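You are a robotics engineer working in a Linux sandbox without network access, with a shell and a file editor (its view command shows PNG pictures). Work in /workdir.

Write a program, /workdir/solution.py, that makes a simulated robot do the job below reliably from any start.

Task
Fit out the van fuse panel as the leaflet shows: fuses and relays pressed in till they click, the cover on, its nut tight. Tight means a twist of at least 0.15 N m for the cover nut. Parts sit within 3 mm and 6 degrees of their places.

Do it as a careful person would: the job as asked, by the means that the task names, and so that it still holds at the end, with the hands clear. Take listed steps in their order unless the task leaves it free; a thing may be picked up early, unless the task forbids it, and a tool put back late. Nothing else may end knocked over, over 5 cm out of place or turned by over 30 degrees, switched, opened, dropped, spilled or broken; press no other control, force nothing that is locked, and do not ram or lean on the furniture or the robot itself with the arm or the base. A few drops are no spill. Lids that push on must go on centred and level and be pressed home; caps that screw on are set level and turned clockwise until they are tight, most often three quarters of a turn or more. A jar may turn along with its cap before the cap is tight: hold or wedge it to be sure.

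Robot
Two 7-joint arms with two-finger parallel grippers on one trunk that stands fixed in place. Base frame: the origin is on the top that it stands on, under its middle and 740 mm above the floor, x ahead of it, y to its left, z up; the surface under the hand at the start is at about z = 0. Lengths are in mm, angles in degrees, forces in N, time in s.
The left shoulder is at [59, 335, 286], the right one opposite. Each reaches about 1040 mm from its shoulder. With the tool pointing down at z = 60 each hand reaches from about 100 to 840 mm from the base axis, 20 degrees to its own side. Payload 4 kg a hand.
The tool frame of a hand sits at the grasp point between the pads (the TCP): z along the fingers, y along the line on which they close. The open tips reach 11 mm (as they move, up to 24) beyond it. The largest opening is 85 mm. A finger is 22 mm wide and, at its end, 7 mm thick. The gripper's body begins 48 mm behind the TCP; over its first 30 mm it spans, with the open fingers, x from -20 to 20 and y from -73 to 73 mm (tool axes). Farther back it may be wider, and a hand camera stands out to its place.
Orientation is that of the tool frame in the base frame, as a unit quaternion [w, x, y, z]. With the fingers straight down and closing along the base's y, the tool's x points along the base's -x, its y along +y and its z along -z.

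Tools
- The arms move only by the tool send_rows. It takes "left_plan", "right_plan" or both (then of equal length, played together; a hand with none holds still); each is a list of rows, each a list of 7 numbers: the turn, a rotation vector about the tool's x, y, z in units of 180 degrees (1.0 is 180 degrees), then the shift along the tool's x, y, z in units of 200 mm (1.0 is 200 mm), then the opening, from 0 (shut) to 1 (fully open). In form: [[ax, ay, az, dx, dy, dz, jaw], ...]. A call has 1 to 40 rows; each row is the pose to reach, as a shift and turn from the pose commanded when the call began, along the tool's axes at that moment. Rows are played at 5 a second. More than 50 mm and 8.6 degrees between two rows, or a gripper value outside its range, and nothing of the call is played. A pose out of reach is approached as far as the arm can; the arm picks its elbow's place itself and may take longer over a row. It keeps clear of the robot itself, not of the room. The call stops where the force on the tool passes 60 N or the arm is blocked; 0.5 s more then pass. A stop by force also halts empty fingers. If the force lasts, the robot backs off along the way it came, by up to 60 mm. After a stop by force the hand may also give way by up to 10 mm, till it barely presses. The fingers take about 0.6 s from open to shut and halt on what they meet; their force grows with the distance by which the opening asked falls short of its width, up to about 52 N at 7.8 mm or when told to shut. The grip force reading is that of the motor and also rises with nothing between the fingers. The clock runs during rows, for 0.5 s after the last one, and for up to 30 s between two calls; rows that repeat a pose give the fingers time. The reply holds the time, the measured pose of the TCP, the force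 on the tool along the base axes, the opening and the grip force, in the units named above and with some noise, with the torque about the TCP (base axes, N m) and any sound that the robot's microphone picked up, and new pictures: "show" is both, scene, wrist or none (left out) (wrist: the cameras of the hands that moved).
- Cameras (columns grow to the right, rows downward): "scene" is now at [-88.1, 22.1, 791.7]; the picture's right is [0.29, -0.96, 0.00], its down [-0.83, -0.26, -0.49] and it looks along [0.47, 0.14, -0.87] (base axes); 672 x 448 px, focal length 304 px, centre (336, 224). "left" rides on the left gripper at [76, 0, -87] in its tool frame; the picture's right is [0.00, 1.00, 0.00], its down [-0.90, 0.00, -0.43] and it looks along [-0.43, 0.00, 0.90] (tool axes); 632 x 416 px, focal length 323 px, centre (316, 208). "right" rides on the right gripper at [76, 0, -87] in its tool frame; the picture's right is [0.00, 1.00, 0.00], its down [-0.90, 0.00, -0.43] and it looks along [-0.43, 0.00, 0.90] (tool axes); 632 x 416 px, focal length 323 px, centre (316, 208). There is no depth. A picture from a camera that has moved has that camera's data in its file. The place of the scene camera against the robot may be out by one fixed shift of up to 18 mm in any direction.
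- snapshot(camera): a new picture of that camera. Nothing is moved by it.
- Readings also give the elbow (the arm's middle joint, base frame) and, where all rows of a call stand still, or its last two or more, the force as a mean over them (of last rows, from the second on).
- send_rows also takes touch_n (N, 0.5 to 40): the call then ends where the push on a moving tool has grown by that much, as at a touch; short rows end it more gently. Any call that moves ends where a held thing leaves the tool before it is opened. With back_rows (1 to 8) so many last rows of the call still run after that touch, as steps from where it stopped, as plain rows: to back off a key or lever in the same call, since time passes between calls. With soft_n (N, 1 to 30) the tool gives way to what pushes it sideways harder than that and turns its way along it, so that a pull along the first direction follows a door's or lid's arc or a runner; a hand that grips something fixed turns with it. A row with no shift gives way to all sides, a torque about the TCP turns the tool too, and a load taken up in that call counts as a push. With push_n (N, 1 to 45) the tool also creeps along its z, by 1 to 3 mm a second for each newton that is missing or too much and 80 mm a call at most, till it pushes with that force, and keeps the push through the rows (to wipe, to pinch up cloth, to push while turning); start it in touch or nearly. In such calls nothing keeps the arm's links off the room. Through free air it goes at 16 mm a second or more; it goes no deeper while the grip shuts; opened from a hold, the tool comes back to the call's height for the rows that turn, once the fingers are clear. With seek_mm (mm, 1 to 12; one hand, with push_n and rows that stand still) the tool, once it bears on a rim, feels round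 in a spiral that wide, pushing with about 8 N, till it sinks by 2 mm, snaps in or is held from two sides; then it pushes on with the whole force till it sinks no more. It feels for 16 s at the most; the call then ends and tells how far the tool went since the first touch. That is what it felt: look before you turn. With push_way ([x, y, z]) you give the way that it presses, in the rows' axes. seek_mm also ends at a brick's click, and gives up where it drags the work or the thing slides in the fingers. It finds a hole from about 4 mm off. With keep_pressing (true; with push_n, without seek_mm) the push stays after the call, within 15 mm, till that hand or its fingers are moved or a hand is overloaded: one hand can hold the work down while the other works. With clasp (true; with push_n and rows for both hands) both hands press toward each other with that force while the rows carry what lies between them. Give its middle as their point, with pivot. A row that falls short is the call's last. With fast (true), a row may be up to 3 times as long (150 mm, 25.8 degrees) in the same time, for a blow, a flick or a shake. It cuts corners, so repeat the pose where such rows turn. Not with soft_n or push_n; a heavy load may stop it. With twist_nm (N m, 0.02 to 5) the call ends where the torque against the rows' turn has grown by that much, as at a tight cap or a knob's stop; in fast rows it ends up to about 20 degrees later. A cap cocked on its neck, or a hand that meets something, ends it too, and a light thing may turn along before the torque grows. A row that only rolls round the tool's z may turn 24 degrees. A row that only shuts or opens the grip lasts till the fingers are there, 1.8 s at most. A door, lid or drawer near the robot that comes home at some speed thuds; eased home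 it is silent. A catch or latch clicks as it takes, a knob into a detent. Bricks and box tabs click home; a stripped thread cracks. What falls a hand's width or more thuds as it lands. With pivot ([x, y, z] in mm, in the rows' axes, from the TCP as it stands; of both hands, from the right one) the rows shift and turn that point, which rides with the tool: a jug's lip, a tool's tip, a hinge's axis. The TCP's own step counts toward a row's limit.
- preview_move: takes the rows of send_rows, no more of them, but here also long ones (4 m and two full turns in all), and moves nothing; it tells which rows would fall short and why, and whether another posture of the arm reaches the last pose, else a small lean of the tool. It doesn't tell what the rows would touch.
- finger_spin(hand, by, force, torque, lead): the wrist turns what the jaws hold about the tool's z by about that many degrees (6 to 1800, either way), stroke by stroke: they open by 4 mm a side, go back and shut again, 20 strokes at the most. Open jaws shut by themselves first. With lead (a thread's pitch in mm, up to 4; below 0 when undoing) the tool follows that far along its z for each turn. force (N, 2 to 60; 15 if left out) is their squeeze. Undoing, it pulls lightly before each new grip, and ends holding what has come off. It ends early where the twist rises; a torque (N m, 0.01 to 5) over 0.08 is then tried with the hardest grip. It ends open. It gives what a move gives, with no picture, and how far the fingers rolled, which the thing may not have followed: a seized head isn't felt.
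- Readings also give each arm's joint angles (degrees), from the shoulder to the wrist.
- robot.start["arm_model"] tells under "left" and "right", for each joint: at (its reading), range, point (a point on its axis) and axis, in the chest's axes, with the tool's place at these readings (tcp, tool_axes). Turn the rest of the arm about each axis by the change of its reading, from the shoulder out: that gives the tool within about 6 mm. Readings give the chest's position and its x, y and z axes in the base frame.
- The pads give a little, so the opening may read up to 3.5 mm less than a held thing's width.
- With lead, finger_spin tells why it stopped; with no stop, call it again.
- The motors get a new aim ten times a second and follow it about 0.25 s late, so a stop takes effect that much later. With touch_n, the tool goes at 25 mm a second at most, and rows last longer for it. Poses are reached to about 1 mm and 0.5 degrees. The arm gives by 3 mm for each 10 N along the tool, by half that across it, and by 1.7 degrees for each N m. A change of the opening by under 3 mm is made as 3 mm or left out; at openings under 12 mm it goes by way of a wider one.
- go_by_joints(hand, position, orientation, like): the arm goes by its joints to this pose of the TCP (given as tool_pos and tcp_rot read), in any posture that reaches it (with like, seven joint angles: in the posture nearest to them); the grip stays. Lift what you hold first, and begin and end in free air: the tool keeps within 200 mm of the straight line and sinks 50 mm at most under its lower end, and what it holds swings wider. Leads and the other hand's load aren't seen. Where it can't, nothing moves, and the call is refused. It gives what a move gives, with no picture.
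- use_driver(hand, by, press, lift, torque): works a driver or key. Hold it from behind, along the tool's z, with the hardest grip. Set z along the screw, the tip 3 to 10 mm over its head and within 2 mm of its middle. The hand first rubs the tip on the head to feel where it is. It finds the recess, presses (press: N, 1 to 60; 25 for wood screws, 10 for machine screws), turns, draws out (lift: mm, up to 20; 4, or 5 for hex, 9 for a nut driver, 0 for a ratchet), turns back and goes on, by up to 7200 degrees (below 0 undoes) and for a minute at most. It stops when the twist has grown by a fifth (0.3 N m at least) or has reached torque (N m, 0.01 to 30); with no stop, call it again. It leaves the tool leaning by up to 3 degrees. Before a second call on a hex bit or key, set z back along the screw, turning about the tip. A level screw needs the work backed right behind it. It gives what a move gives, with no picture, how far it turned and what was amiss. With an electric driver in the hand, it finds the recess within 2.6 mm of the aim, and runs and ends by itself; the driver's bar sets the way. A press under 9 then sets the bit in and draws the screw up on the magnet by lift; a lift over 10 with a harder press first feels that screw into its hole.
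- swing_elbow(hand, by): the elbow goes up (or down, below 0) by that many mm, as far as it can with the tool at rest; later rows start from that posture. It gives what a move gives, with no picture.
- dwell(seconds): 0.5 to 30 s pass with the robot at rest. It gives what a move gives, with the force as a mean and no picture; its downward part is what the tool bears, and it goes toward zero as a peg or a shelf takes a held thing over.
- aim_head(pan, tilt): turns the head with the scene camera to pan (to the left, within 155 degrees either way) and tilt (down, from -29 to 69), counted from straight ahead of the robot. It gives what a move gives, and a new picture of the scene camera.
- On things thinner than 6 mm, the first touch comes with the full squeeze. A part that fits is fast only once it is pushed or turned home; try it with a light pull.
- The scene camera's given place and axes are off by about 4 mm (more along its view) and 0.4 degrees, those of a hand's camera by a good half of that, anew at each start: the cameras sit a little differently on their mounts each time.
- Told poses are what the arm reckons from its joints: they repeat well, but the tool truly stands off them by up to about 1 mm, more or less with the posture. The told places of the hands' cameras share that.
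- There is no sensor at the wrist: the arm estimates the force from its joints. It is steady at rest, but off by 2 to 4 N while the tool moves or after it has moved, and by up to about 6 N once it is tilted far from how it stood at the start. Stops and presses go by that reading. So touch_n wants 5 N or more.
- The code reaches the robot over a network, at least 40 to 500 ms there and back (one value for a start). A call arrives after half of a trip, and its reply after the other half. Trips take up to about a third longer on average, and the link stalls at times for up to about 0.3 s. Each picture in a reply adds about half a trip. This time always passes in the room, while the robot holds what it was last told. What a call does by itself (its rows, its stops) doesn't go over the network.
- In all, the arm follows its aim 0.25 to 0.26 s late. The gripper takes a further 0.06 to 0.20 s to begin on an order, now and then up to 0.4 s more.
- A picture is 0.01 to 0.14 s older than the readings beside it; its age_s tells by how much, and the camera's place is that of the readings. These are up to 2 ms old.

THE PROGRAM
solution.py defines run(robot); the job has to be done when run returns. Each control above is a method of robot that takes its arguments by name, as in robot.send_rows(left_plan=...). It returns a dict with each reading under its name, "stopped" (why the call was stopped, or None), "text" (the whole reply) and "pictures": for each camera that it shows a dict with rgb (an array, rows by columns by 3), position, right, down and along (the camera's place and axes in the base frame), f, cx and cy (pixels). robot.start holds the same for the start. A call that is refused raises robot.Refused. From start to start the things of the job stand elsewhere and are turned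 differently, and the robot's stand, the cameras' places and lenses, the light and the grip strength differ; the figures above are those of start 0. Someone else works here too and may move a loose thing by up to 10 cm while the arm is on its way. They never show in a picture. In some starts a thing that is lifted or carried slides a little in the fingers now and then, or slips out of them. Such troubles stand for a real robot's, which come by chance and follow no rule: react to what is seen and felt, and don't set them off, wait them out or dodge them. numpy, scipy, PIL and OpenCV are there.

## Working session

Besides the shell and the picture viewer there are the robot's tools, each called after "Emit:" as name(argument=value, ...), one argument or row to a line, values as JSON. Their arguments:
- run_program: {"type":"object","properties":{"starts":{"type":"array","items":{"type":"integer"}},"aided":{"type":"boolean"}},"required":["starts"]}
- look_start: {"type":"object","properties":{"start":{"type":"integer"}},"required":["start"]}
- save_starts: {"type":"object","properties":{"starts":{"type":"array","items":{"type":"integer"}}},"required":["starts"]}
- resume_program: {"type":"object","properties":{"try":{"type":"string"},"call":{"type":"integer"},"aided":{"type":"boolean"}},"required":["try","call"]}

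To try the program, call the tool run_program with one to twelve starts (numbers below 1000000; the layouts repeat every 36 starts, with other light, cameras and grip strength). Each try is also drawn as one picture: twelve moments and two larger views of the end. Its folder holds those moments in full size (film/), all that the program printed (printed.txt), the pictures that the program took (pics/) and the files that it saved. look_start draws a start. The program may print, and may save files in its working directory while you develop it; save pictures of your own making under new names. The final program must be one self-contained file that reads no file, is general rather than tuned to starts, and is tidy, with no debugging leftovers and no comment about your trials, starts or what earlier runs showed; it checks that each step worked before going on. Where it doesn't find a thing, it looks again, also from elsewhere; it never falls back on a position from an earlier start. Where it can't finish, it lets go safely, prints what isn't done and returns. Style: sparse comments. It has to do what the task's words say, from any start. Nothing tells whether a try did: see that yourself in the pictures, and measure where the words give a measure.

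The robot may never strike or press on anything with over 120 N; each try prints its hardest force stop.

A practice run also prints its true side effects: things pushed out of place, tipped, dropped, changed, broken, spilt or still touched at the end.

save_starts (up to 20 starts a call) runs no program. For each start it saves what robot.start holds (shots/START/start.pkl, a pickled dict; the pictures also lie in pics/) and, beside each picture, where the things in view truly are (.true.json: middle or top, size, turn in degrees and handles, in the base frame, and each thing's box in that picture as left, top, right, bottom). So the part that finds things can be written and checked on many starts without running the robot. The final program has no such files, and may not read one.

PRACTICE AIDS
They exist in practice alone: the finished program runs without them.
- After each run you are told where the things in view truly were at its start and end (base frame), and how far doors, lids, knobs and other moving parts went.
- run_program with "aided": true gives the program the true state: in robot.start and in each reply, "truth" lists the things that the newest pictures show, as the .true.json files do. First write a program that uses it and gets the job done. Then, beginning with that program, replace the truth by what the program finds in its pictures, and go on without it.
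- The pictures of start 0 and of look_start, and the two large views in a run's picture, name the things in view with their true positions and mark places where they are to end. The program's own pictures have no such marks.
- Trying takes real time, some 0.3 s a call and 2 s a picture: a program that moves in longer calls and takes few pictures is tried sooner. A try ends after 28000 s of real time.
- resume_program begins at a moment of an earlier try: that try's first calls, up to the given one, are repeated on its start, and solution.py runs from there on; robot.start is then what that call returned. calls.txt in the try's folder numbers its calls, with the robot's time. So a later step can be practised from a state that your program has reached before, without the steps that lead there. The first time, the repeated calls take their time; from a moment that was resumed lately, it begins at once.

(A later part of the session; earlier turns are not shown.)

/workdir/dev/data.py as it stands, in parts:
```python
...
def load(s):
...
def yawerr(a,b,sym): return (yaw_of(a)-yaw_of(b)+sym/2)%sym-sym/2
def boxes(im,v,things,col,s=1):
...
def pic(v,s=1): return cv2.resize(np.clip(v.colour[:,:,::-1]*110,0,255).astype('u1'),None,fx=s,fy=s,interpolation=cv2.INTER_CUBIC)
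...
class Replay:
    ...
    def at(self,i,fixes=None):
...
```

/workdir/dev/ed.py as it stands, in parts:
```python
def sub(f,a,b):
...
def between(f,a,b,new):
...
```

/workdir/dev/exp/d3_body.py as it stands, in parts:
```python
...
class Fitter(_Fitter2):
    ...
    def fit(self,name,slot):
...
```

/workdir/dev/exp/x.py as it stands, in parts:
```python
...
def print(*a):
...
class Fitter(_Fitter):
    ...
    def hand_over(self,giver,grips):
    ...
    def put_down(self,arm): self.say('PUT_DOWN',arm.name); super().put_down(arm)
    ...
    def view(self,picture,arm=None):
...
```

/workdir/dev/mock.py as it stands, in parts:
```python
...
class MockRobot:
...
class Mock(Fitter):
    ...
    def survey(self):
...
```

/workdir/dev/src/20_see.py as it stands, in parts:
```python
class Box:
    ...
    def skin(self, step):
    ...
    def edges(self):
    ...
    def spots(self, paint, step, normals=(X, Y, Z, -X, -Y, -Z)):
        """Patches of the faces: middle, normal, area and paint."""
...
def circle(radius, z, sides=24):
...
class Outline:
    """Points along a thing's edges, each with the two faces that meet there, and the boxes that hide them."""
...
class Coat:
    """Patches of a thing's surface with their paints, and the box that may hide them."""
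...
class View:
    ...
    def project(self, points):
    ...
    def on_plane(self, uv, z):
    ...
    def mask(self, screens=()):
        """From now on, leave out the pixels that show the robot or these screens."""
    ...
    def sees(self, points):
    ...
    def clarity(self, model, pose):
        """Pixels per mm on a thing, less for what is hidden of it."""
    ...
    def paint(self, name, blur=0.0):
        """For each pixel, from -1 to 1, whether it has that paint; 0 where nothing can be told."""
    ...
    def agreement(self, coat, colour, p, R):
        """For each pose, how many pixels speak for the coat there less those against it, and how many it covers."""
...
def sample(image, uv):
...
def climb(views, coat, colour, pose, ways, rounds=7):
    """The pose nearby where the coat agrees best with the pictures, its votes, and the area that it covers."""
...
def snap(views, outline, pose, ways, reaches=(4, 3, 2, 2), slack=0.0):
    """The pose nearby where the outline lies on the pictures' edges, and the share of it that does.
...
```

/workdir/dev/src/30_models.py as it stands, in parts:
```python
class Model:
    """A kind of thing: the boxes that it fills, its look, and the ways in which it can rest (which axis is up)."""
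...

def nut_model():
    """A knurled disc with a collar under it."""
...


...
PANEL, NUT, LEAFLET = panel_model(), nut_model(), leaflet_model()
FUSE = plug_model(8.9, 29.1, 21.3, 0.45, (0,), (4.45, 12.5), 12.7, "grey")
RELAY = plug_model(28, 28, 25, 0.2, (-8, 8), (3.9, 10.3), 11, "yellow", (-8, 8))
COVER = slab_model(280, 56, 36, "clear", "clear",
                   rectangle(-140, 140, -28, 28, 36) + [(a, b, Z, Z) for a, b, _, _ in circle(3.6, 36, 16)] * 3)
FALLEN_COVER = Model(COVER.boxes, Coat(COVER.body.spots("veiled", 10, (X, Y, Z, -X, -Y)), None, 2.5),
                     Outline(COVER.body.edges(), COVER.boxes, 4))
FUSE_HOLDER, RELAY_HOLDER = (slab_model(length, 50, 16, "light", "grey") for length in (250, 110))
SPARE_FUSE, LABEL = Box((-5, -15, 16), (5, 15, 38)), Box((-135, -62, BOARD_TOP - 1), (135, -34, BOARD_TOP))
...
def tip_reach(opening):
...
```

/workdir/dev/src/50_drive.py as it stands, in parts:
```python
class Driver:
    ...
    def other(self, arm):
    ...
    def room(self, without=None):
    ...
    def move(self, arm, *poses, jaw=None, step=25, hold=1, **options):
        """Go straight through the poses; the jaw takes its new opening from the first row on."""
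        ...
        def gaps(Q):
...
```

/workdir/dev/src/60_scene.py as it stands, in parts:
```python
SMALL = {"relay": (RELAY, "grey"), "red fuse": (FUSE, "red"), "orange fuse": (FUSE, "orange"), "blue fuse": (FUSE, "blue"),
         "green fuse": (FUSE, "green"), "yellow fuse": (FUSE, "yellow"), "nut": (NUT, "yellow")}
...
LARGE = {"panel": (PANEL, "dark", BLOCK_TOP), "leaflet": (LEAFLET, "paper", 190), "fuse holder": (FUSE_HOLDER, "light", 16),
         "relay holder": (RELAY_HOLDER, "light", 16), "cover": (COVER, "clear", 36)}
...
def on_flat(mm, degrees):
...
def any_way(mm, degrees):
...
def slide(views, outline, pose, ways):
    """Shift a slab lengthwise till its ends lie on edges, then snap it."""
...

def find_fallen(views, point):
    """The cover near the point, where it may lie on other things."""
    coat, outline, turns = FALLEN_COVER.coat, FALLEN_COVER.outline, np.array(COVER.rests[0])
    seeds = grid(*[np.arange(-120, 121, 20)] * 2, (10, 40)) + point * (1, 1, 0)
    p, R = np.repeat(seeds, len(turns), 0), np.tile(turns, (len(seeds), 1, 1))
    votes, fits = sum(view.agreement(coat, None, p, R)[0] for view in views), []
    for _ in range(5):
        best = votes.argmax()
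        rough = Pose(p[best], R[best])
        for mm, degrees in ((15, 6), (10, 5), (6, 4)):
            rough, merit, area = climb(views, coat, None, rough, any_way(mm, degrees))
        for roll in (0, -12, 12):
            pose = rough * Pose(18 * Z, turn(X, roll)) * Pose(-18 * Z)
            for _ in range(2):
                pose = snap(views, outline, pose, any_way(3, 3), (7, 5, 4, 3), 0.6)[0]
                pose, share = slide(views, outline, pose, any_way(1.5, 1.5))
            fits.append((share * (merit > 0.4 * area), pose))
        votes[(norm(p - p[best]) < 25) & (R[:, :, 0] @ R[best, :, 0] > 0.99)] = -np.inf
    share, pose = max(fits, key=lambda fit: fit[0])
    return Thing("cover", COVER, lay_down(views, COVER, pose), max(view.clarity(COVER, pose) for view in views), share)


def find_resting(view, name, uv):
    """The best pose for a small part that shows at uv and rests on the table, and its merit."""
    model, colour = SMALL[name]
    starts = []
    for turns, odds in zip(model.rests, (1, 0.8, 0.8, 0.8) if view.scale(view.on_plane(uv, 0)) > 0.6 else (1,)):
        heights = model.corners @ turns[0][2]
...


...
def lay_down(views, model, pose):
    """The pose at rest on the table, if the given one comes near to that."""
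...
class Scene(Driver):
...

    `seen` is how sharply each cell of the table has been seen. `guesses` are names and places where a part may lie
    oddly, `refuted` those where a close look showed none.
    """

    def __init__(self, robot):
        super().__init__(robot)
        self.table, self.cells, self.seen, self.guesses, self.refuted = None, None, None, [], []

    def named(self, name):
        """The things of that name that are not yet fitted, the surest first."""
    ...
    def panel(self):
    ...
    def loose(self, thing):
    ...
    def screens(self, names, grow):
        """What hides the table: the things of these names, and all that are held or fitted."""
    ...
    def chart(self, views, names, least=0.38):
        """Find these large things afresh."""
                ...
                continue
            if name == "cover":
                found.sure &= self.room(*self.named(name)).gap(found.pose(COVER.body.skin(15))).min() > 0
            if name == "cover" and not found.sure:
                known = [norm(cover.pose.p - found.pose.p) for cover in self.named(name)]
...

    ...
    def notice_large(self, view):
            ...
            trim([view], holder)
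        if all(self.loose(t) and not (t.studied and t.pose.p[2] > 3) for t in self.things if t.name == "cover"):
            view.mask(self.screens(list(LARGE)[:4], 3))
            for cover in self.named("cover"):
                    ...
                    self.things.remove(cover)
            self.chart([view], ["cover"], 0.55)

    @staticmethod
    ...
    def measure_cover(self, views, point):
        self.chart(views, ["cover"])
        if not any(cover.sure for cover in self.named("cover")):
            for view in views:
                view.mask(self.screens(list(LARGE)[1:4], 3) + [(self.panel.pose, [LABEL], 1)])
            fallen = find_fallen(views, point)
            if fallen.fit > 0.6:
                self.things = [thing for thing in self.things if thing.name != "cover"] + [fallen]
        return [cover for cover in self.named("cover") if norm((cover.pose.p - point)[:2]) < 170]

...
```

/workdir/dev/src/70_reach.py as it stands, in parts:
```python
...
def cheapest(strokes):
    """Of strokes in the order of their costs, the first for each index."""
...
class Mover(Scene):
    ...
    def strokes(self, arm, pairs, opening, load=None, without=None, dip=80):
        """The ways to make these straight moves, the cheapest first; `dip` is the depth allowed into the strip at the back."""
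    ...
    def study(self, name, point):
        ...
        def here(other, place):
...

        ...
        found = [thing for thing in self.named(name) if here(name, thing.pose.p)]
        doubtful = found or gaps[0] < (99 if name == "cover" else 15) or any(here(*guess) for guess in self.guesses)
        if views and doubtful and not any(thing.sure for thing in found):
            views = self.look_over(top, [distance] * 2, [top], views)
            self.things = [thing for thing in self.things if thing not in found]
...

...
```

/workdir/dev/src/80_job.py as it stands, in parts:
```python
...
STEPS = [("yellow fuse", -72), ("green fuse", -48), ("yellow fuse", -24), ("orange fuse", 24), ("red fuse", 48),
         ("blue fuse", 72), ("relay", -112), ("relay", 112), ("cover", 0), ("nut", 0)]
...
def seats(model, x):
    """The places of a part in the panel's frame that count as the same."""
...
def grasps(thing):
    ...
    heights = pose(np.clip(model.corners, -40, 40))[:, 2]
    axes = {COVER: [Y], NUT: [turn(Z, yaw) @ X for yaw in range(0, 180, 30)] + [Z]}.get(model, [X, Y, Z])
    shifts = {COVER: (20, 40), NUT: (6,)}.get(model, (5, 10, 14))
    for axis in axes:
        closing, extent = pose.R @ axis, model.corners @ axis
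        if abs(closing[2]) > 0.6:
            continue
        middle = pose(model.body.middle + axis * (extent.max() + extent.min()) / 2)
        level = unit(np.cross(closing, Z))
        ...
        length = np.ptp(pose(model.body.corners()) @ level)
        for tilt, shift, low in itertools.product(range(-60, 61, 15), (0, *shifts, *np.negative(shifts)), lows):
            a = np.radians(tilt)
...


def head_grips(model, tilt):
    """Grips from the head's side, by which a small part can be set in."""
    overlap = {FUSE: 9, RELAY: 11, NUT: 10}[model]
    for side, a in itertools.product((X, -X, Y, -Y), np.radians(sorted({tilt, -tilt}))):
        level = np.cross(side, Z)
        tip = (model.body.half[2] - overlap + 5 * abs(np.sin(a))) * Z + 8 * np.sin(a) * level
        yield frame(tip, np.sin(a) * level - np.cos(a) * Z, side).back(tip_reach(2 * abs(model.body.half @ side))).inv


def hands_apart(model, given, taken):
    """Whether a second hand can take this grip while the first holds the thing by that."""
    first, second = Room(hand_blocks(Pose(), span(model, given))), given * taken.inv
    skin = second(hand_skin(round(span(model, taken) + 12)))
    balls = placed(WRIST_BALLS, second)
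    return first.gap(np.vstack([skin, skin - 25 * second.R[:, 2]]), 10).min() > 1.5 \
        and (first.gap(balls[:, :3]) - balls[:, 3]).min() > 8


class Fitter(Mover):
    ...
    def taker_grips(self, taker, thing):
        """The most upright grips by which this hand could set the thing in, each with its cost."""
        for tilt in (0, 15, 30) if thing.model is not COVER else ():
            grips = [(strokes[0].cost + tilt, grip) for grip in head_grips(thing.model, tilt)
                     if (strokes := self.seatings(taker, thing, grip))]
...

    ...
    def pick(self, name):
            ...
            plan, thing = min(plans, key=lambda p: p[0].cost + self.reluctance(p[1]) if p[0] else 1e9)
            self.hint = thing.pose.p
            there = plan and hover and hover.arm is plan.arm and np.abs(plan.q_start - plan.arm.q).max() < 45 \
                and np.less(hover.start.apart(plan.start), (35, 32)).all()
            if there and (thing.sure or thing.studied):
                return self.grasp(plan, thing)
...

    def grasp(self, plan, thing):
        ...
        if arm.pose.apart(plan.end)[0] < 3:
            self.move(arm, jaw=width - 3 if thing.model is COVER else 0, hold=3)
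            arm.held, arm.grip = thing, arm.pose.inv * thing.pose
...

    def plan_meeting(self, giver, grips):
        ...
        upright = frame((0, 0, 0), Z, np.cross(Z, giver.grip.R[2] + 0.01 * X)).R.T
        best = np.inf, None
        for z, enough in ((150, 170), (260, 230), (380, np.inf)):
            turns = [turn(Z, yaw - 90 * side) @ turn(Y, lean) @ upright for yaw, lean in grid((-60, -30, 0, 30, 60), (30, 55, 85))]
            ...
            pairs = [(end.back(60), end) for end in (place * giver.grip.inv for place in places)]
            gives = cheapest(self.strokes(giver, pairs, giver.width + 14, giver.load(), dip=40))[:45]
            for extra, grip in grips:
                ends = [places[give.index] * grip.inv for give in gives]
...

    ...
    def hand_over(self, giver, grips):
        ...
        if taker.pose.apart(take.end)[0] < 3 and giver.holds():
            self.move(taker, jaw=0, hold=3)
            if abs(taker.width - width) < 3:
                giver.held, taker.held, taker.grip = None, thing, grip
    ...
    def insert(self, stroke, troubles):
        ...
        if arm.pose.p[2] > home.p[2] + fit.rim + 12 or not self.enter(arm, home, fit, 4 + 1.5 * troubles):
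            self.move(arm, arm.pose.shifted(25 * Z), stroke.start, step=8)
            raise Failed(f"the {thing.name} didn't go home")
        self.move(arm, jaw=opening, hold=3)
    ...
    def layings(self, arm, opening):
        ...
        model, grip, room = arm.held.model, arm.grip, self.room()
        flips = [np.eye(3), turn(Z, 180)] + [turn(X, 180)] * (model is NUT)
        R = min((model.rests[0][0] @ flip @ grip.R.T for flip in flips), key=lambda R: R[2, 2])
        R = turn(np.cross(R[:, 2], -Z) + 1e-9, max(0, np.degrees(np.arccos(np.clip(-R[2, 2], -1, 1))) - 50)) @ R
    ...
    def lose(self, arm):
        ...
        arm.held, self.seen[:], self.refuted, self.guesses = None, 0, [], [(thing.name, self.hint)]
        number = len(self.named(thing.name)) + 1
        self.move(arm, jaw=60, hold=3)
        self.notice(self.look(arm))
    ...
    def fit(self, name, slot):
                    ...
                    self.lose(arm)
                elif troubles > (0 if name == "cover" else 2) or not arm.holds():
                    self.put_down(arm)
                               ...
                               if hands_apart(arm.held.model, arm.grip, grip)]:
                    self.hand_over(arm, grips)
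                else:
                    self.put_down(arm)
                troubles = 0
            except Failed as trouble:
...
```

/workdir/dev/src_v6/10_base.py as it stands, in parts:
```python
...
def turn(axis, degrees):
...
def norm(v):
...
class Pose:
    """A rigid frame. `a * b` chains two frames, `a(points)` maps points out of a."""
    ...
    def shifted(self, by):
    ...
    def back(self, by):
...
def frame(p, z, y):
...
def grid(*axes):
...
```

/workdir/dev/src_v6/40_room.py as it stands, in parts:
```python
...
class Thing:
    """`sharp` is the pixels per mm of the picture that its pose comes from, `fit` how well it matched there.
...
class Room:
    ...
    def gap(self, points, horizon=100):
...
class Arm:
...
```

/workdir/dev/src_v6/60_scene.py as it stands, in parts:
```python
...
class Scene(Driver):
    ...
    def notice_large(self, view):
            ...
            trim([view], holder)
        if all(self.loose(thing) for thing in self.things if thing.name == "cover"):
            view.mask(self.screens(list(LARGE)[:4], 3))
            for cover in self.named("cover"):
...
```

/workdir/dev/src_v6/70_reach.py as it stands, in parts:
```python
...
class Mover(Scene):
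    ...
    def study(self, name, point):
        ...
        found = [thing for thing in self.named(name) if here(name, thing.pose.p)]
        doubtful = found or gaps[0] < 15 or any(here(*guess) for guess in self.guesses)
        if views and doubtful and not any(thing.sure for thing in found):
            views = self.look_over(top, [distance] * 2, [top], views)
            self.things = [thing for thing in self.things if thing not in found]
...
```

View /workdir/view/a.png

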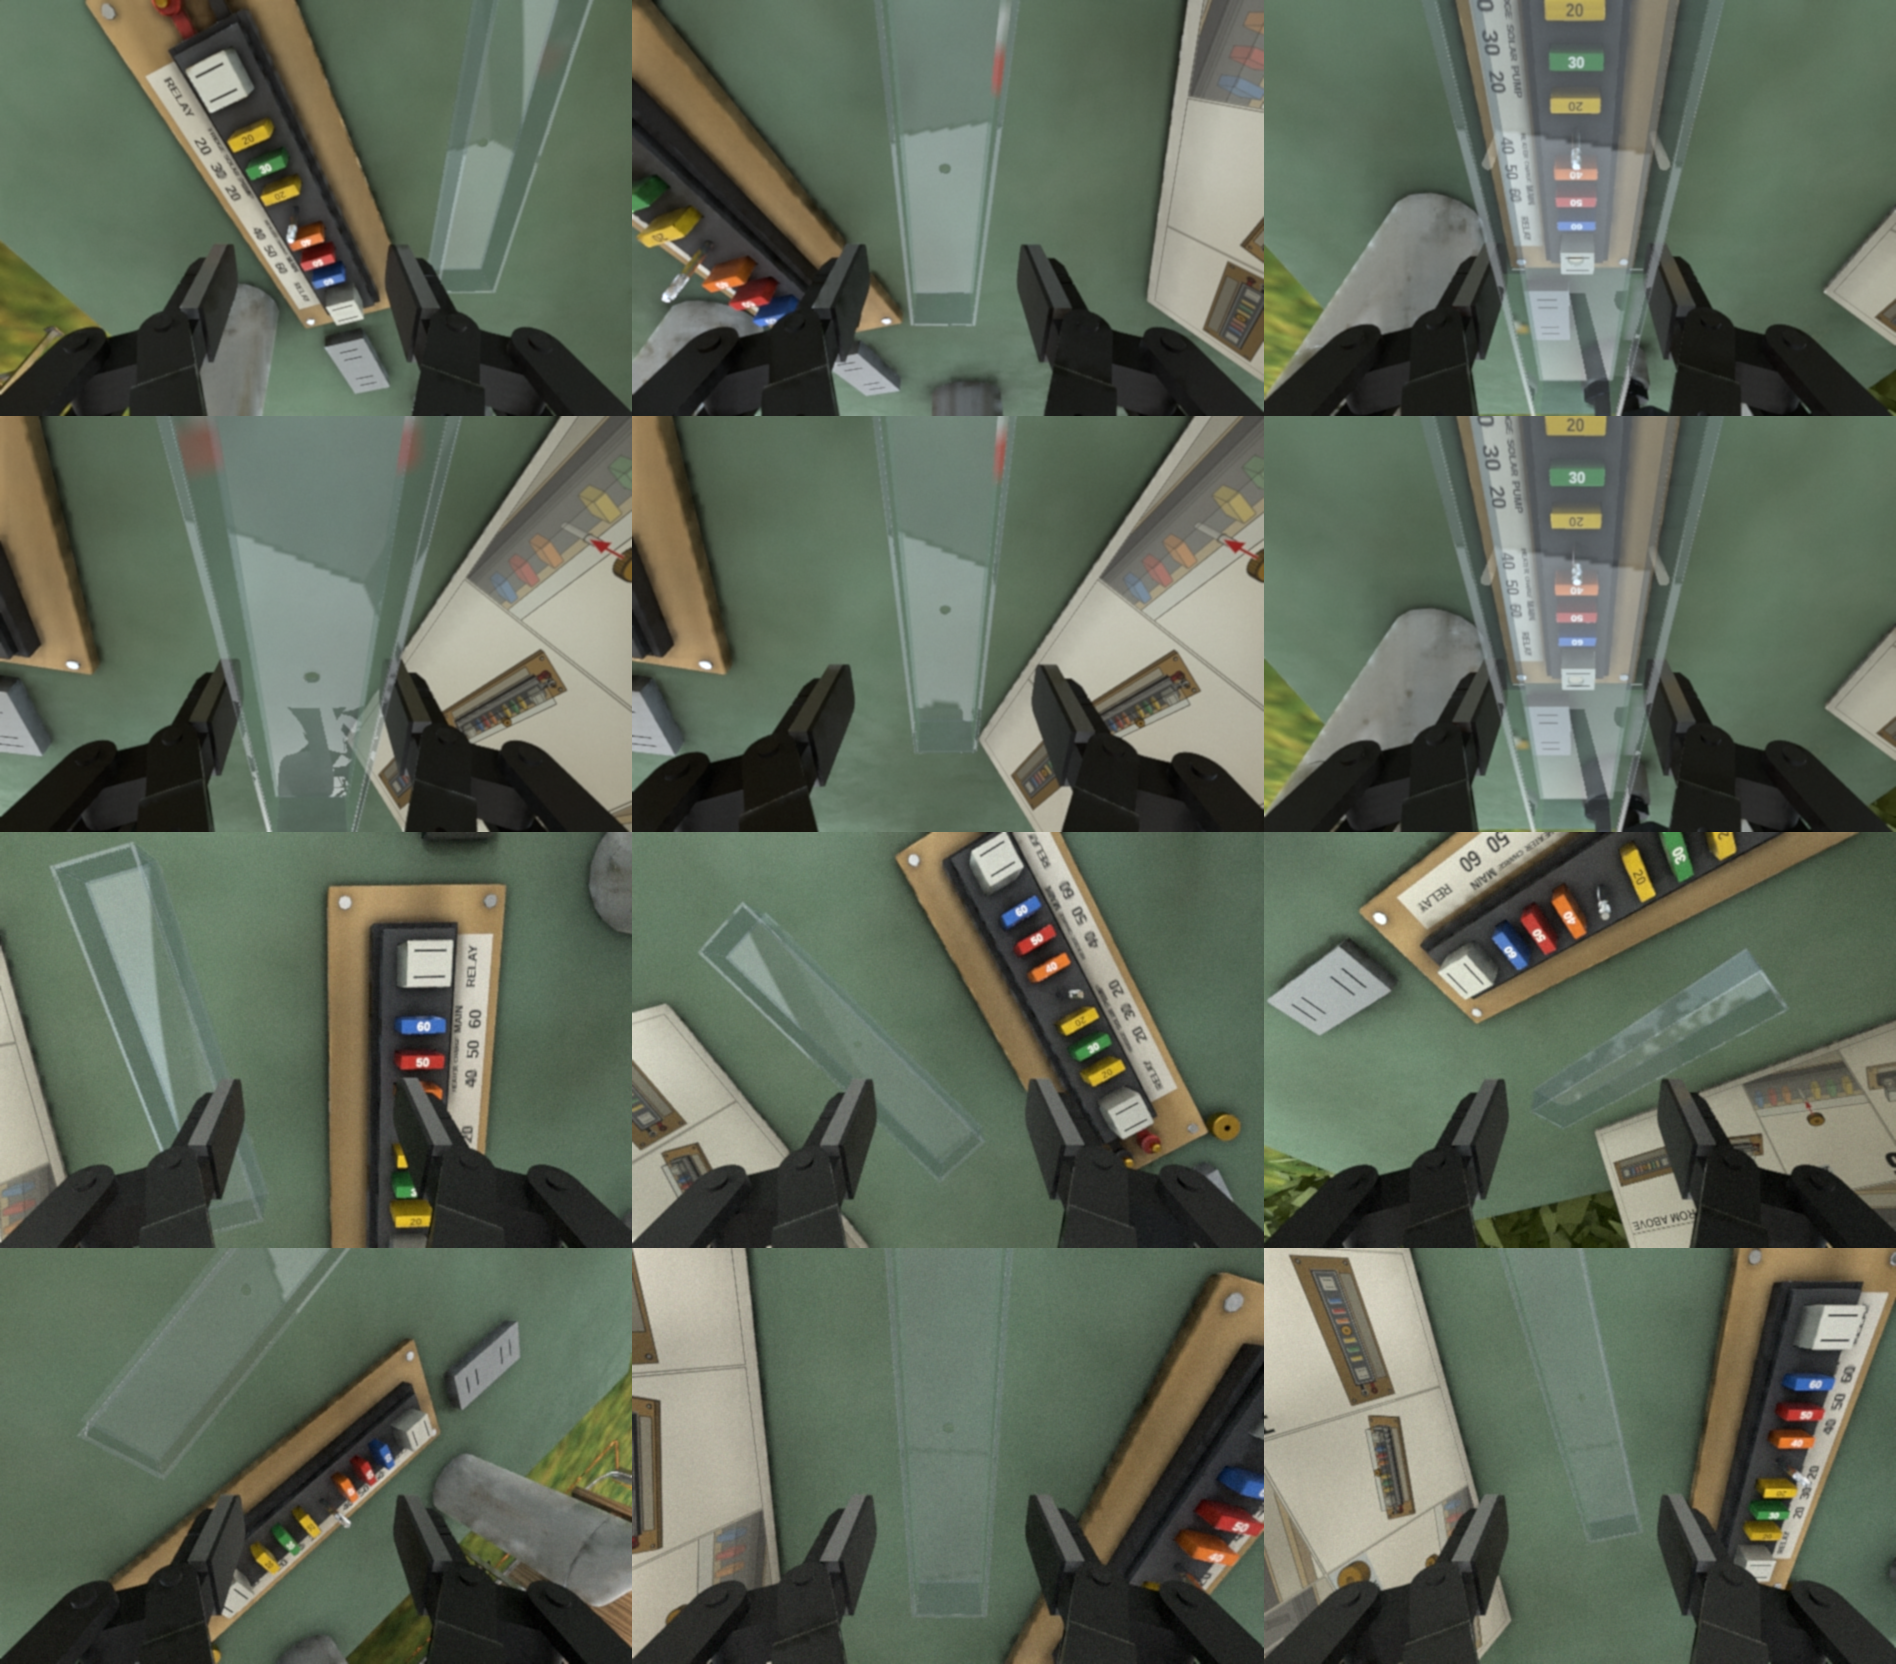

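```bash
cd /workdir/dev; export OMP_NUM_THREADS=1 OPENBLAS_NUM_THREADS=1; python3 p.py 040_start24 'park|panel_in|look_at|width' | awk '/FIT cover/{f=1} f' | grep -E "send_rows|didn" | cut -c1-150 | head -24
cat > e.py <<'E'
from ed import *
sub(30,'''FALLEN_COVER = Model(COVER.boxes, Coat(COVER.body.spots("veiled", 10, (X, Y, Z, -X, -Y)), None, 2.5),
                     Outline(COVER.body.edges(), COVER.boxes, 4))
''','''FALLEN_COVER = Model(COVER.boxes, Coat(COVER.body.spots("veiled", 11), None, 2.5), Outline(COVER.body.edges(), COVER.boxes, 4), (Z, Y))
COVER_HOLE = Outline([(a, b, Z, -Z) for a, b, _, _ in circle(3.6, 35, 16)], [], 4)
''')
sub(30,'''def nut_model():''','''def rolled(degrees):
    """A turn of the cover about its long axis."""
    return Pose(COVER.body.middle, turn(X, degrees)) * Pose(-COVER.body.middle)


def nut_model():''')
between(60,'def find_fallen(','def find_resting(','''def find_fallen(views, point):
    """The cover near the point, where it may lie any way up and on other things."""
    coat, outline, fits = FALLEN_COVER.coat, FALLEN_COVER.outline, []
    seeds = grid(*[np.arange(-140, 141, 20)] * 2, (28, 58)) + point * (1, 1, 0)
    seeds = seeds[sum(sample(view.paint("veiled", 4), view.project(seeds)) for view in views) > -0.5]
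    for turns in np.array(FALLEN_COVER.rests) if len(seeds) else ():
        R = np.tile(turns, (len(seeds), 1, 1))
        p = np.repeat(seeds, len(turns), 0) - R @ COVER.body.middle
        votes = sum(view.agreement(coat, None, p, R)[0] for view in views)
        for _ in range(4):
            best = votes.argmax()
            rough = Pose(p[best], R[best])
            for mm, degrees in ((15, 6), (10, 5), (6, 4)):
                rough, merit, area = climb(views, coat, None, rough, any_way(mm, degrees))
            for pose in (rough * rolled(degrees) for degrees in (0, -12, 12)):
                for _ in range(2):
                    pose = snap(views, outline, pose, any_way(3, 3), (7, 5, 4, 3), 0.6)[0]
                    pose, share = slide(views, outline, pose, any_way(1.5, 1.5))
                fits.append((share * (merit > 0.3 * area), pose))
            votes[(norm(p - p[best]) < 25) & (R[:, :, 0] @ R[best, :, 0] > 0.99)] = -np.inf
    share, pose = max(fits, key=lambda fit: fit[0], default=(0, Pose()))
    pose = lay_down(views, FALLEN_COVER, pose)
    pose = max(pose, pose * rolled(180), key=lambda way: snap(views, COVER_HOLE, way, on_flat(0.7, 0), (3, 2))[1] + 0.05 * way.R[2, 2])
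    return Thing("cover", COVER, pose, max(view.clarity(COVER, pose) for view in views), share)


''')
sub(60,'''            if name == "cover":
                found.sure &= self.room(*self.named(name)).gap(found.pose(COVER.body.skin(15))).min() > 0
''','')
sub(60,'''        if all(self.loose(t) and not (t.studied and t.pose.p[2] > 3) for t in self.things if t.name == "cover"):
''','''        if all(self.loose(thing) for thing in self.things if thing.name == "cover"):
''')
sub(60,'''            self.chart([view], ["cover"], 0.55)
''','''            if not (self.tumbled and any(cover.studied for cover in self.named("cover"))):
                self.chart([view], ["cover"], 0.55)
''')
sub(60,'''        if not any(cover.sure for cover in self.named("cover")):
''','''        if self.tumbled:
''')
sub(60,'''self.refuted = None, None, None, [], []
''','''self.refuted = None, None, None, [], []
        self.tumbled = False
''')
sub(60,'''those where a close look showed none.
''','''those where a close look showed none. The cover counts as `tumbled` once it may lie any way up.
''')
sub(70,'''        doubtful = found or gaps[0] < (99 if name == "cover" else 15) or any(here(*guess) for guess in self.guesses)
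        if views and doubtful and not any(thing.sure for thing in found):
''','''        doubtful = found or gaps[0] < 15 or any(here(*guess) for guess in self.guesses)
        if views and (doubtful and not any(thing.sure for thing in found) or name == "cover" and self.tumbled):
''')
sub(80,'''    axes = {COVER: [Y], NUT:''','''    axes = {COVER: [Y, Z], NUT:''')
sub(80,'''    shifts = {COVER: (20, 40), NUT: (6,)}.get(model, (5, 10, 14))
''','''    shifts = {COVER: (20, 40), NUT: (6,)}.get(model, (5, 10, 14))
    tilts = range(-30, 31, 15) if model is COVER else range(-60, 61, 15)
''')
sub(80,'itertools.product(range(-60, 61, 15), (0,','itertools.product(tilts, (0,')
sub(80,'''axis * (extent.max() + extent.min()) / 2)''','''axis * ((extent.max() + extent.min()) / 2 - model.body.middle @ axis))''')
between(80,'def head_grips(','def hands_apart(','''def head_grips(model, tilt):
    """Grips from the head's side, by which a part can be set in."""
    overlap = {FUSE: 9, RELAY: 11, NUT: 10, COVER: 18}[model]
    sides, shifts = ((Y, -Y), (-70, -35, 35, 70)) if model is COVER else ((X, -X, Y, -Y), (0,))
    for side, shift, a in itertools.product(sides, shifts, np.radians(sorted({tilt, -tilt}))):
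        level = np.cross(side, Z)
        tip = model.body.middle + (model.body.half[2] - overlap + 5 * abs(np.sin(a))) * Z + (shift + 8 * np.sin(a)) * level
        yield frame(tip, np.sin(a) * level - np.cos(a) * Z, side).back(tip_reach(2 * abs(model.body.half @ side))).inv


def squeeze(model, width):
    """The opening to ask for: the cover is held lightly."""
    return width - 3 if model is COVER else 0


''')
sub(80,'if thing.model is not COVER else ():\n            grips','if thing.model is not COVER or self.tumbled else ():\n            grips')
sub(80,'jaw=width - 3 if thing.model is COVER else 0, hold=3)','jaw=squeeze(thing.model, width), hold=3)')
sub(80,'''            self.move(taker, jaw=0, hold=3)
            if abs(taker.width - width) < 3:''','''            self.move(taker, jaw=squeeze(thing.model, width), hold=3)
            if max(taker.jaw + 1.5, width - 3) < taker.width < width + 3:''')
sub(80,'''            self.hint = thing.pose.p
            there =''','''            self.hint = thing.pose.p
            if name == "cover" and self.tumbled and not thing.studied:
                plan = None
            there =''')
sub(80,'''            gives = cheapest(self.strokes(giver, pairs, giver.width + 14, giver.load(), dip=40))[:45]
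''','''            gives = cheapest(self.strokes(giver, pairs, giver.width + 14, load, dip=40))[:45]
''')
sub(80,'''        best = np.inf, None
        for z, enough''','''        best, load = (np.inf, None), np.vstack([giver.load(), giver.load() + (0, 0, 60, 0)])
        for z, enough''')
sub(80,'''            self.move(arm, arm.pose.shifted(25 * Z), stroke.start, step=8)
''','''            if thing.model is COVER:
                if self.tumbled and arm.pose.p[2] > home.p[2] + fit.rim + 7:  # with its roof down, it stops high
                    arm.grip = arm.grip * rolled(180)
                self.tumbled = True
            self.move(arm, arm.pose.shifted(25 * Z), stroke.start, step=8)
''')
sub(80,'''+ [turn(X, 180)] * (model is NUT)
''','''+ [turn(X, a) for a in {NUT: (180,), COVER: (90, 180, 270)}.get(model, ())]
''')
sub(80,'''        number = len(self.named(thing.name)) + 1
''','''        self.tumbled |= thing.model is COVER
        number = len(self.named(thing.name)) + 1
''')
sub(80,'''troubles > (0 if name == "cover" else 2) or not arm.holds():''','''troubles > (0 if name == "cover" and arm.grip.R[2, 2] < -0.5 else 2) or not arm.holds():''')
sub(80,'''                    self.hand_over(arm, grips)
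''','''                    self.hand_over(arm, grips)
                    if name == "cover":
                        self.put_down(self.other(arm))
''')
E
python3 e.py
cat > t13.py <<'E'
from data import *
import time
ims=[]
def show(run,idx):
    R=Replay(run); V=[R.at(i) for i in idx]; D=R.D
    T=[t for v in V for t in v.truth if t['name']=='fuse cover'][-1]
    for v in V: v.mask(D.screens(list(LARGE)[1:4],3)+[(D.panel.pose,[LABEL],1)])
    t0=time.time(); t=find_fallen(V,np.array(T['centre'])+(25,-15,0))
    print(run,idx,T['centre'],T['yaw'],T['tilt'],'|',t.pose((0,0,18))-T['centre'],round(yawerr(t.pose.R[:,0],turn(Z,T['yaw'])@X,180),1),t.pose.R[2],round(t.fit,2),round(time.time()-t0,1),
          'hole',[round(snap(V, COVER_HOLE, way, on_flat(0.7, 0), (3, 2))[1],2) for way in (t.pose,t.pose*rolled(180))])
    ims.append(np.hstack(([boxes(pic(v),v,[t],(0,0,255)) for v in V]*2)[:3]))
if __name__=='__main__':
  for run,idx in (('038_start2',(15,16)),('038_start6',(14,15)),('038_start10',(14,15)),('040_start30',(55,56,57)),('040_start24',(45,47))): show(run,idx)
  cv2.imwrite('/workdir/view/a.png',np.vstack(ims))
E
python3 t13.py
```

```text
[351 863s]    . send_rows left {'touch_n': 12} p [246.4 324.6 118.2] F [-0.4  0.8 -0.7] w 56.2 | stopped in row 12 (left hand): touch
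the cover didn't go home; trying again
[370 900s]    . send_rows left {'touch_n': 12} p [246.9 324.4 117.9] F [-0.8 -0.9  2.7] w 56.2 | stopped in row 12 (left hand): touch
the cover didn't go home; trying again
[393 947s]    . send_rows left {'touch_n': 12} p [246.5 325.  118. ] F [-1.2  0.6  3.7] w 56.2 | stopped in row 12 (left hand): touch
the cover didn't go home; trying again
[411 982s]    . send_rows left {'touch_n': 12} p [246.6 324.5 118. ] F [-1.   0.8  1.9] w 56.2 | stopped in row 12 (left hand): touch
the cover didn't go home; trying again
[429 1022s]    . send_rows left {'touch_n': 12} p [246.4 324.3 118. ] F [ 1.3 -0.2  3.5] w 56.2 | stopped in row 12 (left hand): touch
the cover didn't go home; trying again
[453 1072s]    . send_rows left {'touch_n': 12} p [246.3 324.3 118. ] F [-0.3 -0.3  0.2] w 56.2 | stopped in row 12 (left hand): touch
the cover didn't go home; trying again
[475 1123s]    . send_rows left {'touch_n': 12} p [246.6 324.4 117.5] F [ 0.6 -0.6  0.4] w 56.2 | stopped in row 12 (left hand): touch
the cover didn't go home; trying again
[496 1161s]    . send_rows left {'touch_n': 12} p [246.3 324.1 118.1] F [ 2.8 -0.7  2.8] w 56.2 | stopped in row 12 (left hand): touch
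the cover didn't go home; trying again
[522 1217s]    . send_rows right {'touch_n': 12} p [244.6 322.8 116.7] F [ 1.3 -0.7  1.7] w 56.2 | stopped in row 13 (right hand): touch
the cover didn't go home; trying again
[542 1254s]    . send_rows right {'touch_n': 12} p [243.9 323.  115.9] F [ 1.1 -0.5  0.8] w 56.2 | stopped in row 13 (right hand): touch
the cover didn't go home; trying again
[564 1295s]    . send_rows right {'touch_n': 12} p [244.3 322.  116.2] F [ 0.6 -2.   1.7] w 56.2 | stopped in row 13 (right hand): touch
the cover didn't go home; trying again
[584 1337s]    . send_rows right {'touch_n': 12} p [244.6 322.1 115.9] F [ 1.7 -1.8  0.8] w 56.2 | stopped in row 13 (right hand): touch
the cover didn't go home; trying again
038_start2 (15, 16) [315.0, 250.0, 44.0] -135.0 0 | [ 0.08  0.27 -1.99] 0.0 [-0.    0.03  1.  ] 0.88 5.7 hole [np.float64(0.87), np.float64(0.54)]
038_start6 (14, 15) [245.0, -200.0, 44.0] 90.0 0 | [ 0.36 -0.2  -0.79] 0.0 [0.01 0.   1.  ] 0.99 5.4 hole [np.float64(0.61), np.float64(0.49)]
038_start10 (14, 15) [245.0, -155.0, 63.0] 73.0 5 | [-0.33 -0.08 -0.33] -0.4 [0.09 0.   1.  ] 0.86 5.0 hole [np.float64(0.56), np.float64(0.21)]
040_start30 (55, 56, 57) [421.0, -199.0, 18.0] 104.0 180 | [ 0.76 -0.64  0.  ] 0.2 [ 0.  0. -1.] 0.67 7.8 hole [np.float64(0.52), np.float64(0.13)]
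040_start24 (45, 47) [345.0, 197.0, 18.0] -155.0 180 | [-14.48 -11.2   -9.74] -0.2 [ 0.01 -0.02  1.  ] 0.69 5.9 hole [np.float64(0.0), np.float64(0.0)]
```

```bash
cd /workdir/dev; export OMP_NUM_THREADS=1 OPENBLAS_NUM_THREADS=1; sed -i 's/if norm((cover.pose.p - point)\[:2\]) < 170\]/if norm((cover.pose.p - point)[:2]) < 70]/' src/60_scene.py; cat > t14.py <<'E'
from data import *
import time
for run in sys.argv[1:]:
    R=Replay(run); groups={}
    for i,r in enumerate(R.rec):
        if 'study' in r['stack'] or 'look_over' in r['stack'] and r['slot'] is not None: groups.setdefault(i,None)
    idx=sorted(groups); done=0; k=0
    while k<len(idx)-2 and done<5:
        if idx[k+2]==idx[k]+2:
            V=[R.at(i) for i in idx[k:k+3]]; D=R.D
            if D.cells is None: k+=1; continue
            point=V[0].on_plane(V[0].centre+(0,-58),10)
            T=[t for r in R.rec[:idx[k]+3] for t in r['truth'] if t['name']=='fuse cover']
            for v in V: v.mask(D.screens(list(LARGE)[1:4],3)+[(D.panel.pose,[LABEL],1)])
            t=find_fallen(V,point)
            print(run,idx[k],point.round(),'true',T[-1]['centre'] if T else None,'|',t.pose((0,0,18)).round(),t.pose.R[2].round(1),round(t.fit,2),flush=True)
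            done+=1; k+=3
        else: k+=1
    del R
E
(python3 t14.py 040_start30 040_start10 > a1.txt 2>&1 &); python3 t14.py 040_start24 040_start27 034_start5 > a2.txt 2>&1; sleep 10; cat a1.txt a2.txt
```

```text
040_start30 15 [ 324. -101.   10.] true [436.0, -283.0, 18.0] | [ 440. -297.   38.] [0.5 0.8 0.2] 0.61
040_start30 36 [ 292. -130.   10.] true [436.0, -283.0, 18.0] | [ 441. -301.   12.] [0.5 0.9 0. ] 0.76
040_start30 39 [ 290. -193.   10.] true [436.0, -283.0, 18.0] | [ 470. -212.   10.] [0.1 1.  0.2] 0.72
040_start30 42 [289. -78.  10.] true [436.0, -283.0, 18.0] | [ 396. -266.   78.] [ 0.3 -0.9  0. ] 0.92
040_start30 55 [ 319. -207.   10.] true [421.0, -199.0, 18.0] | [ 423. -199.   18.] [ 0. -0. -1.] 0.64
040_start10 28 [304.  61.  10.] true [399.0, -328.0, 18.0] | [467. 214.  62.] [0.1 0.1 1. ] 0.0
040_start10 41 [ 150. -132.   10.] true [399.0, -328.0, 18.0] | [-37.  -3.  39.] [-0.  -0.1  1. ] 0.0
040_start10 57 [245. -38.  10.] true [399.0, -328.0, 18.0] | [64. 92. 36.] [-0.1  0.1  1. ] 0.75
040_start10 64 [ 254. -367.   10.] true [399.0, -328.0, 18.0] | [ 441. -291.  -24.] [0.  0.3 1. ] 0.66
040_start24 11 [364. 323.  10.] true [243.0, 125.0, 18.0] | [447. 501.  80.] [-0.5  0.8  0.2] 0.35
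040_start24 21 [276. 359.  10.] true [243.0, 125.0, 18.0] | [137. 531.  61.] [ 0.  -0.1  1. ] 0.0
040_start27 43 [304. 367.  10.] true [393.0, 76.0, 18.0] | [374. 212.  50.] [-0.3  0.8  0.5] 0.44
040_start27 60 [313. 250.  10.] true [315.0, 251.0, 44.0] | [315. 251.  43.] [-0.  0.  1.] 0.97
034_start5 36 [515. 123.  10.] true [299.0, -141.0, 18.0] | [358.  -6.  63.] [-0.1 -0.2  1. ] 0.0
034_start5 46 [254.  58.  10.] true [299.0, -141.0, 18.0] | [ 366. -114.   58.] [0.3 0.2 0.9] 0.94
034_start5 63 [407.  52.  10.] true [299.0, -141.0, 18.0] | [569. 204.  62.] [0.1 0.1 1. ] 0.0
034_start5 66 [372.  23.  10.] true [299.0, -141.0, 18.0] | [ 297. -140.   37.] [ 0.2 -0.6  0.8] 0.71
034_start5 75 [185.  58.  10.] true [299.0, -141.0, 18.0] | [ 297. -113.   73.] [-0.3  0.9  0.2] 0.76
```

```bash
cd /workdir/dev; export OMP_NUM_THREADS=1 OPENBLAS_NUM_THREADS=1; cat > e.py <<'E'
from ed import *
sub(60,'''                fits.append((share * (merit > 0.3 * area), pose))
''','''                points = pose(outline.points)
                if merit > 0.3 * area and points[:, 2].min() > -6 and np.mean([view.sees(points) for view in views]) > 0.5:
                    fits.append((share, pose))
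''')
sub(60,"if fallen.fit > 0.6:","if fallen.fit > 0.52:")
E
python3 e.py;  (python3 t14.py 040_start30 040_start10 > a1.txt 2>&1 &); python3 t14.py 040_start24 040_start27 034_start5 > a2.txt 2>&1; python3 t13.py; cat a1.txt a2.txt
```

```text
038_start2 (15, 16) [315.0, 250.0, 44.0] -135.0 0 | [ 0.08  0.27 -1.99] 0.0 [-0.    0.03  1.  ] 0.88 5.6 hole [np.float64(0.87), np.float64(0.54)]
038_start6 (14, 15) [245.0, -200.0, 44.0] 90.0 0 | [ 0.36 -0.2  -0.79] 0.0 [0.01 0.   1.  ] 0.99 5.6 hole [np.float64(0.61), np.float64(0.49)]
038_start10 (14, 15) [245.0, -155.0, 63.0] 73.0 5 | [-0.33 -0.08 -0.33] -0.4 [0.09 0.   1.  ] 0.86 6.0 hole [np.float64(0.56), np.float64(0.21)]
040_start30 (55, 56, 57) [421.0, -199.0, 18.0] 104.0 180 | [ 0.76 -0.64  0.  ] 0.2 [ 0.  0. -1.] 0.67 9.6 hole [np.float64(0.52), np.float64(0.13)]
040_start24 (45, 47) [345.0, 197.0, 18.0] -155.0 180 | [-345.   -197.14   -0.  ] -25.0 [0. 0. 1.] 0 7.0 hole [0.0, 0.0]
040_start30 15 [ 324. -101.   10.] true [436.0, -283.0, 18.0] | [ 0.  0. 18.] [0. 0. 1.] 0
040_start30 36 [ 292. -130.   10.] true [436.0, -283.0, 18.0] | [-0. -1. 18.] [0. 0. 1.] 0
040_start30 39 [ 290. -193.   10.] true [436.0, -283.0, 18.0] | [ 0.  0. 18.] [0. 0. 1.] 0
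040_start30 42 [289. -78.  10.] true [436.0, -283.0, 18.0] | [ 0.  0. 18.] [0. 0. 1.] 0
040_start30 55 [ 319. -207.   10.] true [421.0, -199.0, 18.0] | [ 423. -199.   18.] [ 0. -0. -1.] 0.64
040_start10 28 [304.  61.  10.] true [399.0, -328.0, 18.0] | [ 0.  0. 18.] [0. 0. 1.] 0
040_start10 41 [ 150. -132.   10.] true [399.0, -328.0, 18.0] | [-0. -0. 18.] [0. 0. 1.] 0
040_start10 57 [245. -38.  10.] true [399.0, -328.0, 18.0] | [-0. -0. 18.] [0. 0. 1.] 0
040_start10 64 [ 254. -367.   10.] true [399.0, -328.0, 18.0] | [ 0.  0. 18.] [0. 0. 1.] 0
040_start24 11 [364. 323.  10.] true [243.0, 125.0, 18.0] | [-0.  0. 18.] [0. 0. 1.] 0
040_start24 21 [276. 359.  10.] true [243.0, 125.0, 18.0] | [-0.  0. 18.] [0. 0. 1.] 0
040_start27 43 [304. 367.  10.] true [393.0, 76.0, 18.0] | [ 0.  0. 18.] [0. 0. 1.] 0
040_start27 60 [313. 250.  10.] true [315.0, 251.0, 44.0] | [315. 251.  43.] [-0.  0.  1.] 0.97
034_start5 36 [515. 123.  10.] true [299.0, -141.0, 18.0] | [ 0.  0. 18.] [0. 0. 1.] 0
034_start5 46 [254.  58.  10.] true [299.0, -141.0, 18.0] | [-0.  0. 18.] [0. 0. 1.] 0
034_start5 63 [407.  52.  10.] true [299.0, -141.0, 18.0] | [-0. -0. 18.] [0. 0. 1.] 0
034_start5 66 [372.  23.  10.] true [299.0, -141.0, 18.0] | [ 0. -0. 18.] [0. 0. 1.] 0
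034_start5 75 [185.  58.  10.] true [299.0, -141.0, 18.0] | [-0.  1. 18.] [0. 0. 1.] 0
```

```bash
cd /workdir/dev; export OMP_NUM_THREADS=1 OPENBLAS_NUM_THREADS=1; cat > m6.py <<'E'
import mock
from mock import *
class M(Mock):
    def study(self,name,point):
        for t in self.named(name): t.studied=True
for s in eval(sys.argv[1]):
  for roll in (180,90):
    R=mock.R=MockRobot(s); F=M(R); R.F=F; t0=time.time()
    try:
        F.survey(); F.tumbled=True
        F.things=[t for t in F.things if t.model not in (FUSE,RELAY)]
        for n,x in STEPS[:8]:
            m=SMALL[n][0]; t=Thing(n,m,F.panel.pose*seats(m,x)[0],9,1); t.fitted=True; F.things.append(t)
        c=F.named('cover')
        if not c: builtins.print(s,'no cover'); continue
        c=c[0]; c.pose=(c.pose*rolled(roll)).shifted(10*Z*(roll==90))
        F.fit('cover',0)
    except Stuck as e: R.log.append(f'STUCK({e})')
    except Exception as e: R.log.append('EXC '+traceback.format_exc()[-700:])
    builtins.print(s,roll,f'cpu {time.time()-t0:.0f}s exposed {R.exposed} deep {R.deep[0]}',' '.join(R.log)[:400],flush=True)
E
(timeout 500 python3 m6.py 'range(0,36,4)' > a1.txt 2>&1 &); timeout 500 python3 m6.py 'range(2,36,4)' > a2.txt 2>&1; sleep 5; cat a1.txt a2.txt
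```

```text
0 180 cpu 65s exposed 0 deep 0 p p p L28/t0/w14 m260 <the right hand didn't get the cover; trying again> m260 <the right hand didn't get the cover; trying again> m260 <the right hand didn't get the cover; trying again> p p PUT L30/t0/w14 m260 <the right hand didn't get the cover; trying again> m260 <the right hand didn't get the cover; trying again> m260 <the right hand didn't get the cover; trying again> p p PUT L28/t0/w14 m26
0 90 cpu 95s exposed 0 deep 0 p p p L29/t0/w14 m150 <the right hand didn't get the cover; trying again> m150 <the right hand didn't get the cover; trying again> m150 <the right hand didn't get the cover; trying again> p p PUT L31/t0/w14 m150 <the right hand didn't get the cover; trying again> m150 <the right hand didn't get the cover; trying again> m150 <the right hand didn't get the cover; trying again> p p PUT L31/t0/w14 m15
4 180 cpu 48s exposed 0 deep 0 p p p L28/t0/w14 m260 <the right hand didn't get the cover; trying again> m260 <the right hand didn't get the cover; trying again> m260 <the right hand didn't get the cover; trying again> p p PUT L30/t0/w14 m260 <the right hand didn't get the cover; trying again> m260 <the right hand didn't get the cover; trying again> m260 <the right hand didn't get the cover; trying again> p p PUT L28/t0/w14 m26
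4 90 cpu 78s exposed 0 deep 0 p p p L28/t0/w14 m150 <the right hand didn't get the cover; trying again> m150 <the right hand didn't get the cover; trying again> m150 <the right hand didn't get the cover; trying again> p p PUT L31/t0/w14 m150 <the right hand didn't get the cover; trying again> m150 <the right hand didn't get the cover; trying again> m150 <the right hand didn't get the cover; trying again> p p PUT L31/t0/w14 m15
8 180 cpu 21s exposed 0 deep 0 p R50/t30/w14 m150 <the left hand didn't get the cover; trying again> m150 <the left hand didn't get the cover; trying again> m150 <the left hand didn't get the cover; trying again> p p PUT R27/t0/w14 m260 <the left hand didn't get the cover; trying again> m260 <the left hand didn't get the cover; trying again> m260 <the left hand didn't get the cover; trying again> p p PUT R37/t0/w14 m260 <the le
8 90 cpu 50s exposed 0 deep 0 p p L38/t0/w14 m150 <the right hand didn't get the cover; trying again> m150 <the right hand didn't get the cover; trying again> m150 <the right hand didn't get the cover; trying again> p p PUT L37/t0/w14 m150 <the right hand didn't get the cover; trying again> m150 <the right hand didn't get the cover; trying again> m150 <the right hand didn't get the cover; trying again> p p PUT L37/t0/w14 m150 
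12 180 cpu 51s exposed 0 deep 0 p p p L28/t0/w14 m260 <the right hand didn't get the cover; trying again> m260 <the right hand didn't get the cover; trying again> m260 <the right hand didn't get the cover; trying again> p p PUT L30/t0/w14 m260 <the right hand didn't get the cover; trying again> m260 <the right hand didn't get the cover; trying again> m260 <the right hand didn't get the cover; trying again> p p PUT L28/t0/w14 m26
12 90 cpu 70s exposed 0 deep 0 p p p L28/t0/w14 m150 <the right hand didn't get the cover; trying again> m150 <the right hand didn't get the cover; trying again> m150 <the right hand didn't get the cover; trying again> p p PUT L31/t0/w14 m150 <the right hand didn't get the cover; trying again> m150 <the right hand didn't get the cover; trying again> m150 <the right hand didn't get the cover; trying again> p p PUT L31/t0/w14 m15
2 180 cpu 49s exposed 0 deep 0 p R29/t0/w14 m260 <the left hand didn't get the cover; trying again> m260 <the left hand didn't get the cover; trying again> m260 <the left hand didn't get the cover; trying again> p p PUT p <no way for the right arm; trying again> PUT R33/t0/w14 m260 <the left hand didn't get the cover; trying again> m260 <the left hand didn't get the cover; trying again> m260 <the left hand didn't get the cover;
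2 90 cpu 116s exposed 0 deep 0 p R29/t0/w14 m150 <the left hand didn't get the cover; trying again> m150 <the left hand didn't get the cover; trying again> m150 <the left hand didn't get the cover; trying again> p p PUT R31/t0/w14 m150 <the left hand didn't get the cover; trying again> m150 <the left hand didn't get the cover; trying again> m150 <the left hand didn't get the cover; trying again> p p PUT R31/t0/w14 m150 <the lef
6 180 cpu 10s exposed 0 deep 0 p R28/t0/w14 m260 PUT p L0/t0/w14 iL12/t0
6 90 cpu 51s exposed 0 deep 0 p R28/t0/w14 m150 <the left hand didn't get the cover; trying again> m150 <the left hand didn't get the cover; trying again> m150 <the left hand didn't get the cover; trying again> p p PUT R30/t0/w14 m150 <the left hand didn't get the cover; trying again> m150 <the left hand didn't get the cover; trying again> m150 <the left hand didn't get the cover; trying again> p p PUT R27/t0/w14 m150 <the lef
10 180 cpu 10s exposed 0 deep 0 p R26/t0/w14 m260 <the left hand didn't get the cover; trying again> m260 PUT p L0/t0/w14 iL5/t0
10 90 cpu 49s exposed 0 deep 0 p R26/t0/w14 m150 <the left hand didn't get the cover; trying again> m150 <the left hand didn't get the cover; trying again> m150 p <the left hand didn't get the cover; trying again> p p PUT R30/t0/w14 m150 <the left hand didn't get the cover; trying again> m150 <the left hand didn't get the cover; trying again> m150 <the left hand didn't get the cover; trying again> p p PUT R31/t0/w14 m150 <the l
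14 180 cpu 50s exposed 0 deep 0 p p p L28/t0/w14 m260 <the right hand didn't get the cover; trying again> m260 <the right hand didn't get the cover; trying again> m260 <the right hand didn't get the cover; trying again> p p PUT L30/t0/w14 m260 <the right hand didn't get the cover; trying again> m260 <the right hand didn't get the cover; trying again> m260 <the right hand didn't get the cover; trying again> p p PUT L28/t0/w14 m26
14 90 cpu 70s exposed 0 deep 0 p p p L28/t0/w14 m150 <the right hand didn't get the cover; trying again> m150 <the right hand didn't get the cover; trying again> m150 <the right hand didn't get the cover; trying again> p p PUT L31/t0/w14 m150 <the right hand didn't get the cover; trying again> m150 <the right hand didn't get the cover; trying again> m150 <the right hand didn't get the cover; trying again> p p PUT L31/t0/w14 m15
18 180 cpu 9s exposed 0 deep 0 p R28/t0/w14 m260 PUT L0/t0/w14 iL19/t0 p
18 90 cpu 51s exposed 0 deep 0 p R28/t0/w14 m150 <the left hand didn't get the cover; trying again> m150 <the left hand didn't get the cover; trying again> m150 <the left hand didn't get the cover; trying again> p p PUT R28/t0/w14 m150 <the left hand didn't get the cover; trying again> m150 <the left hand didn't get the cover; trying again> m150 <the left hand didn't get the cover; trying again> p p PUT R27/t0/w14 m150 <the lef
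```

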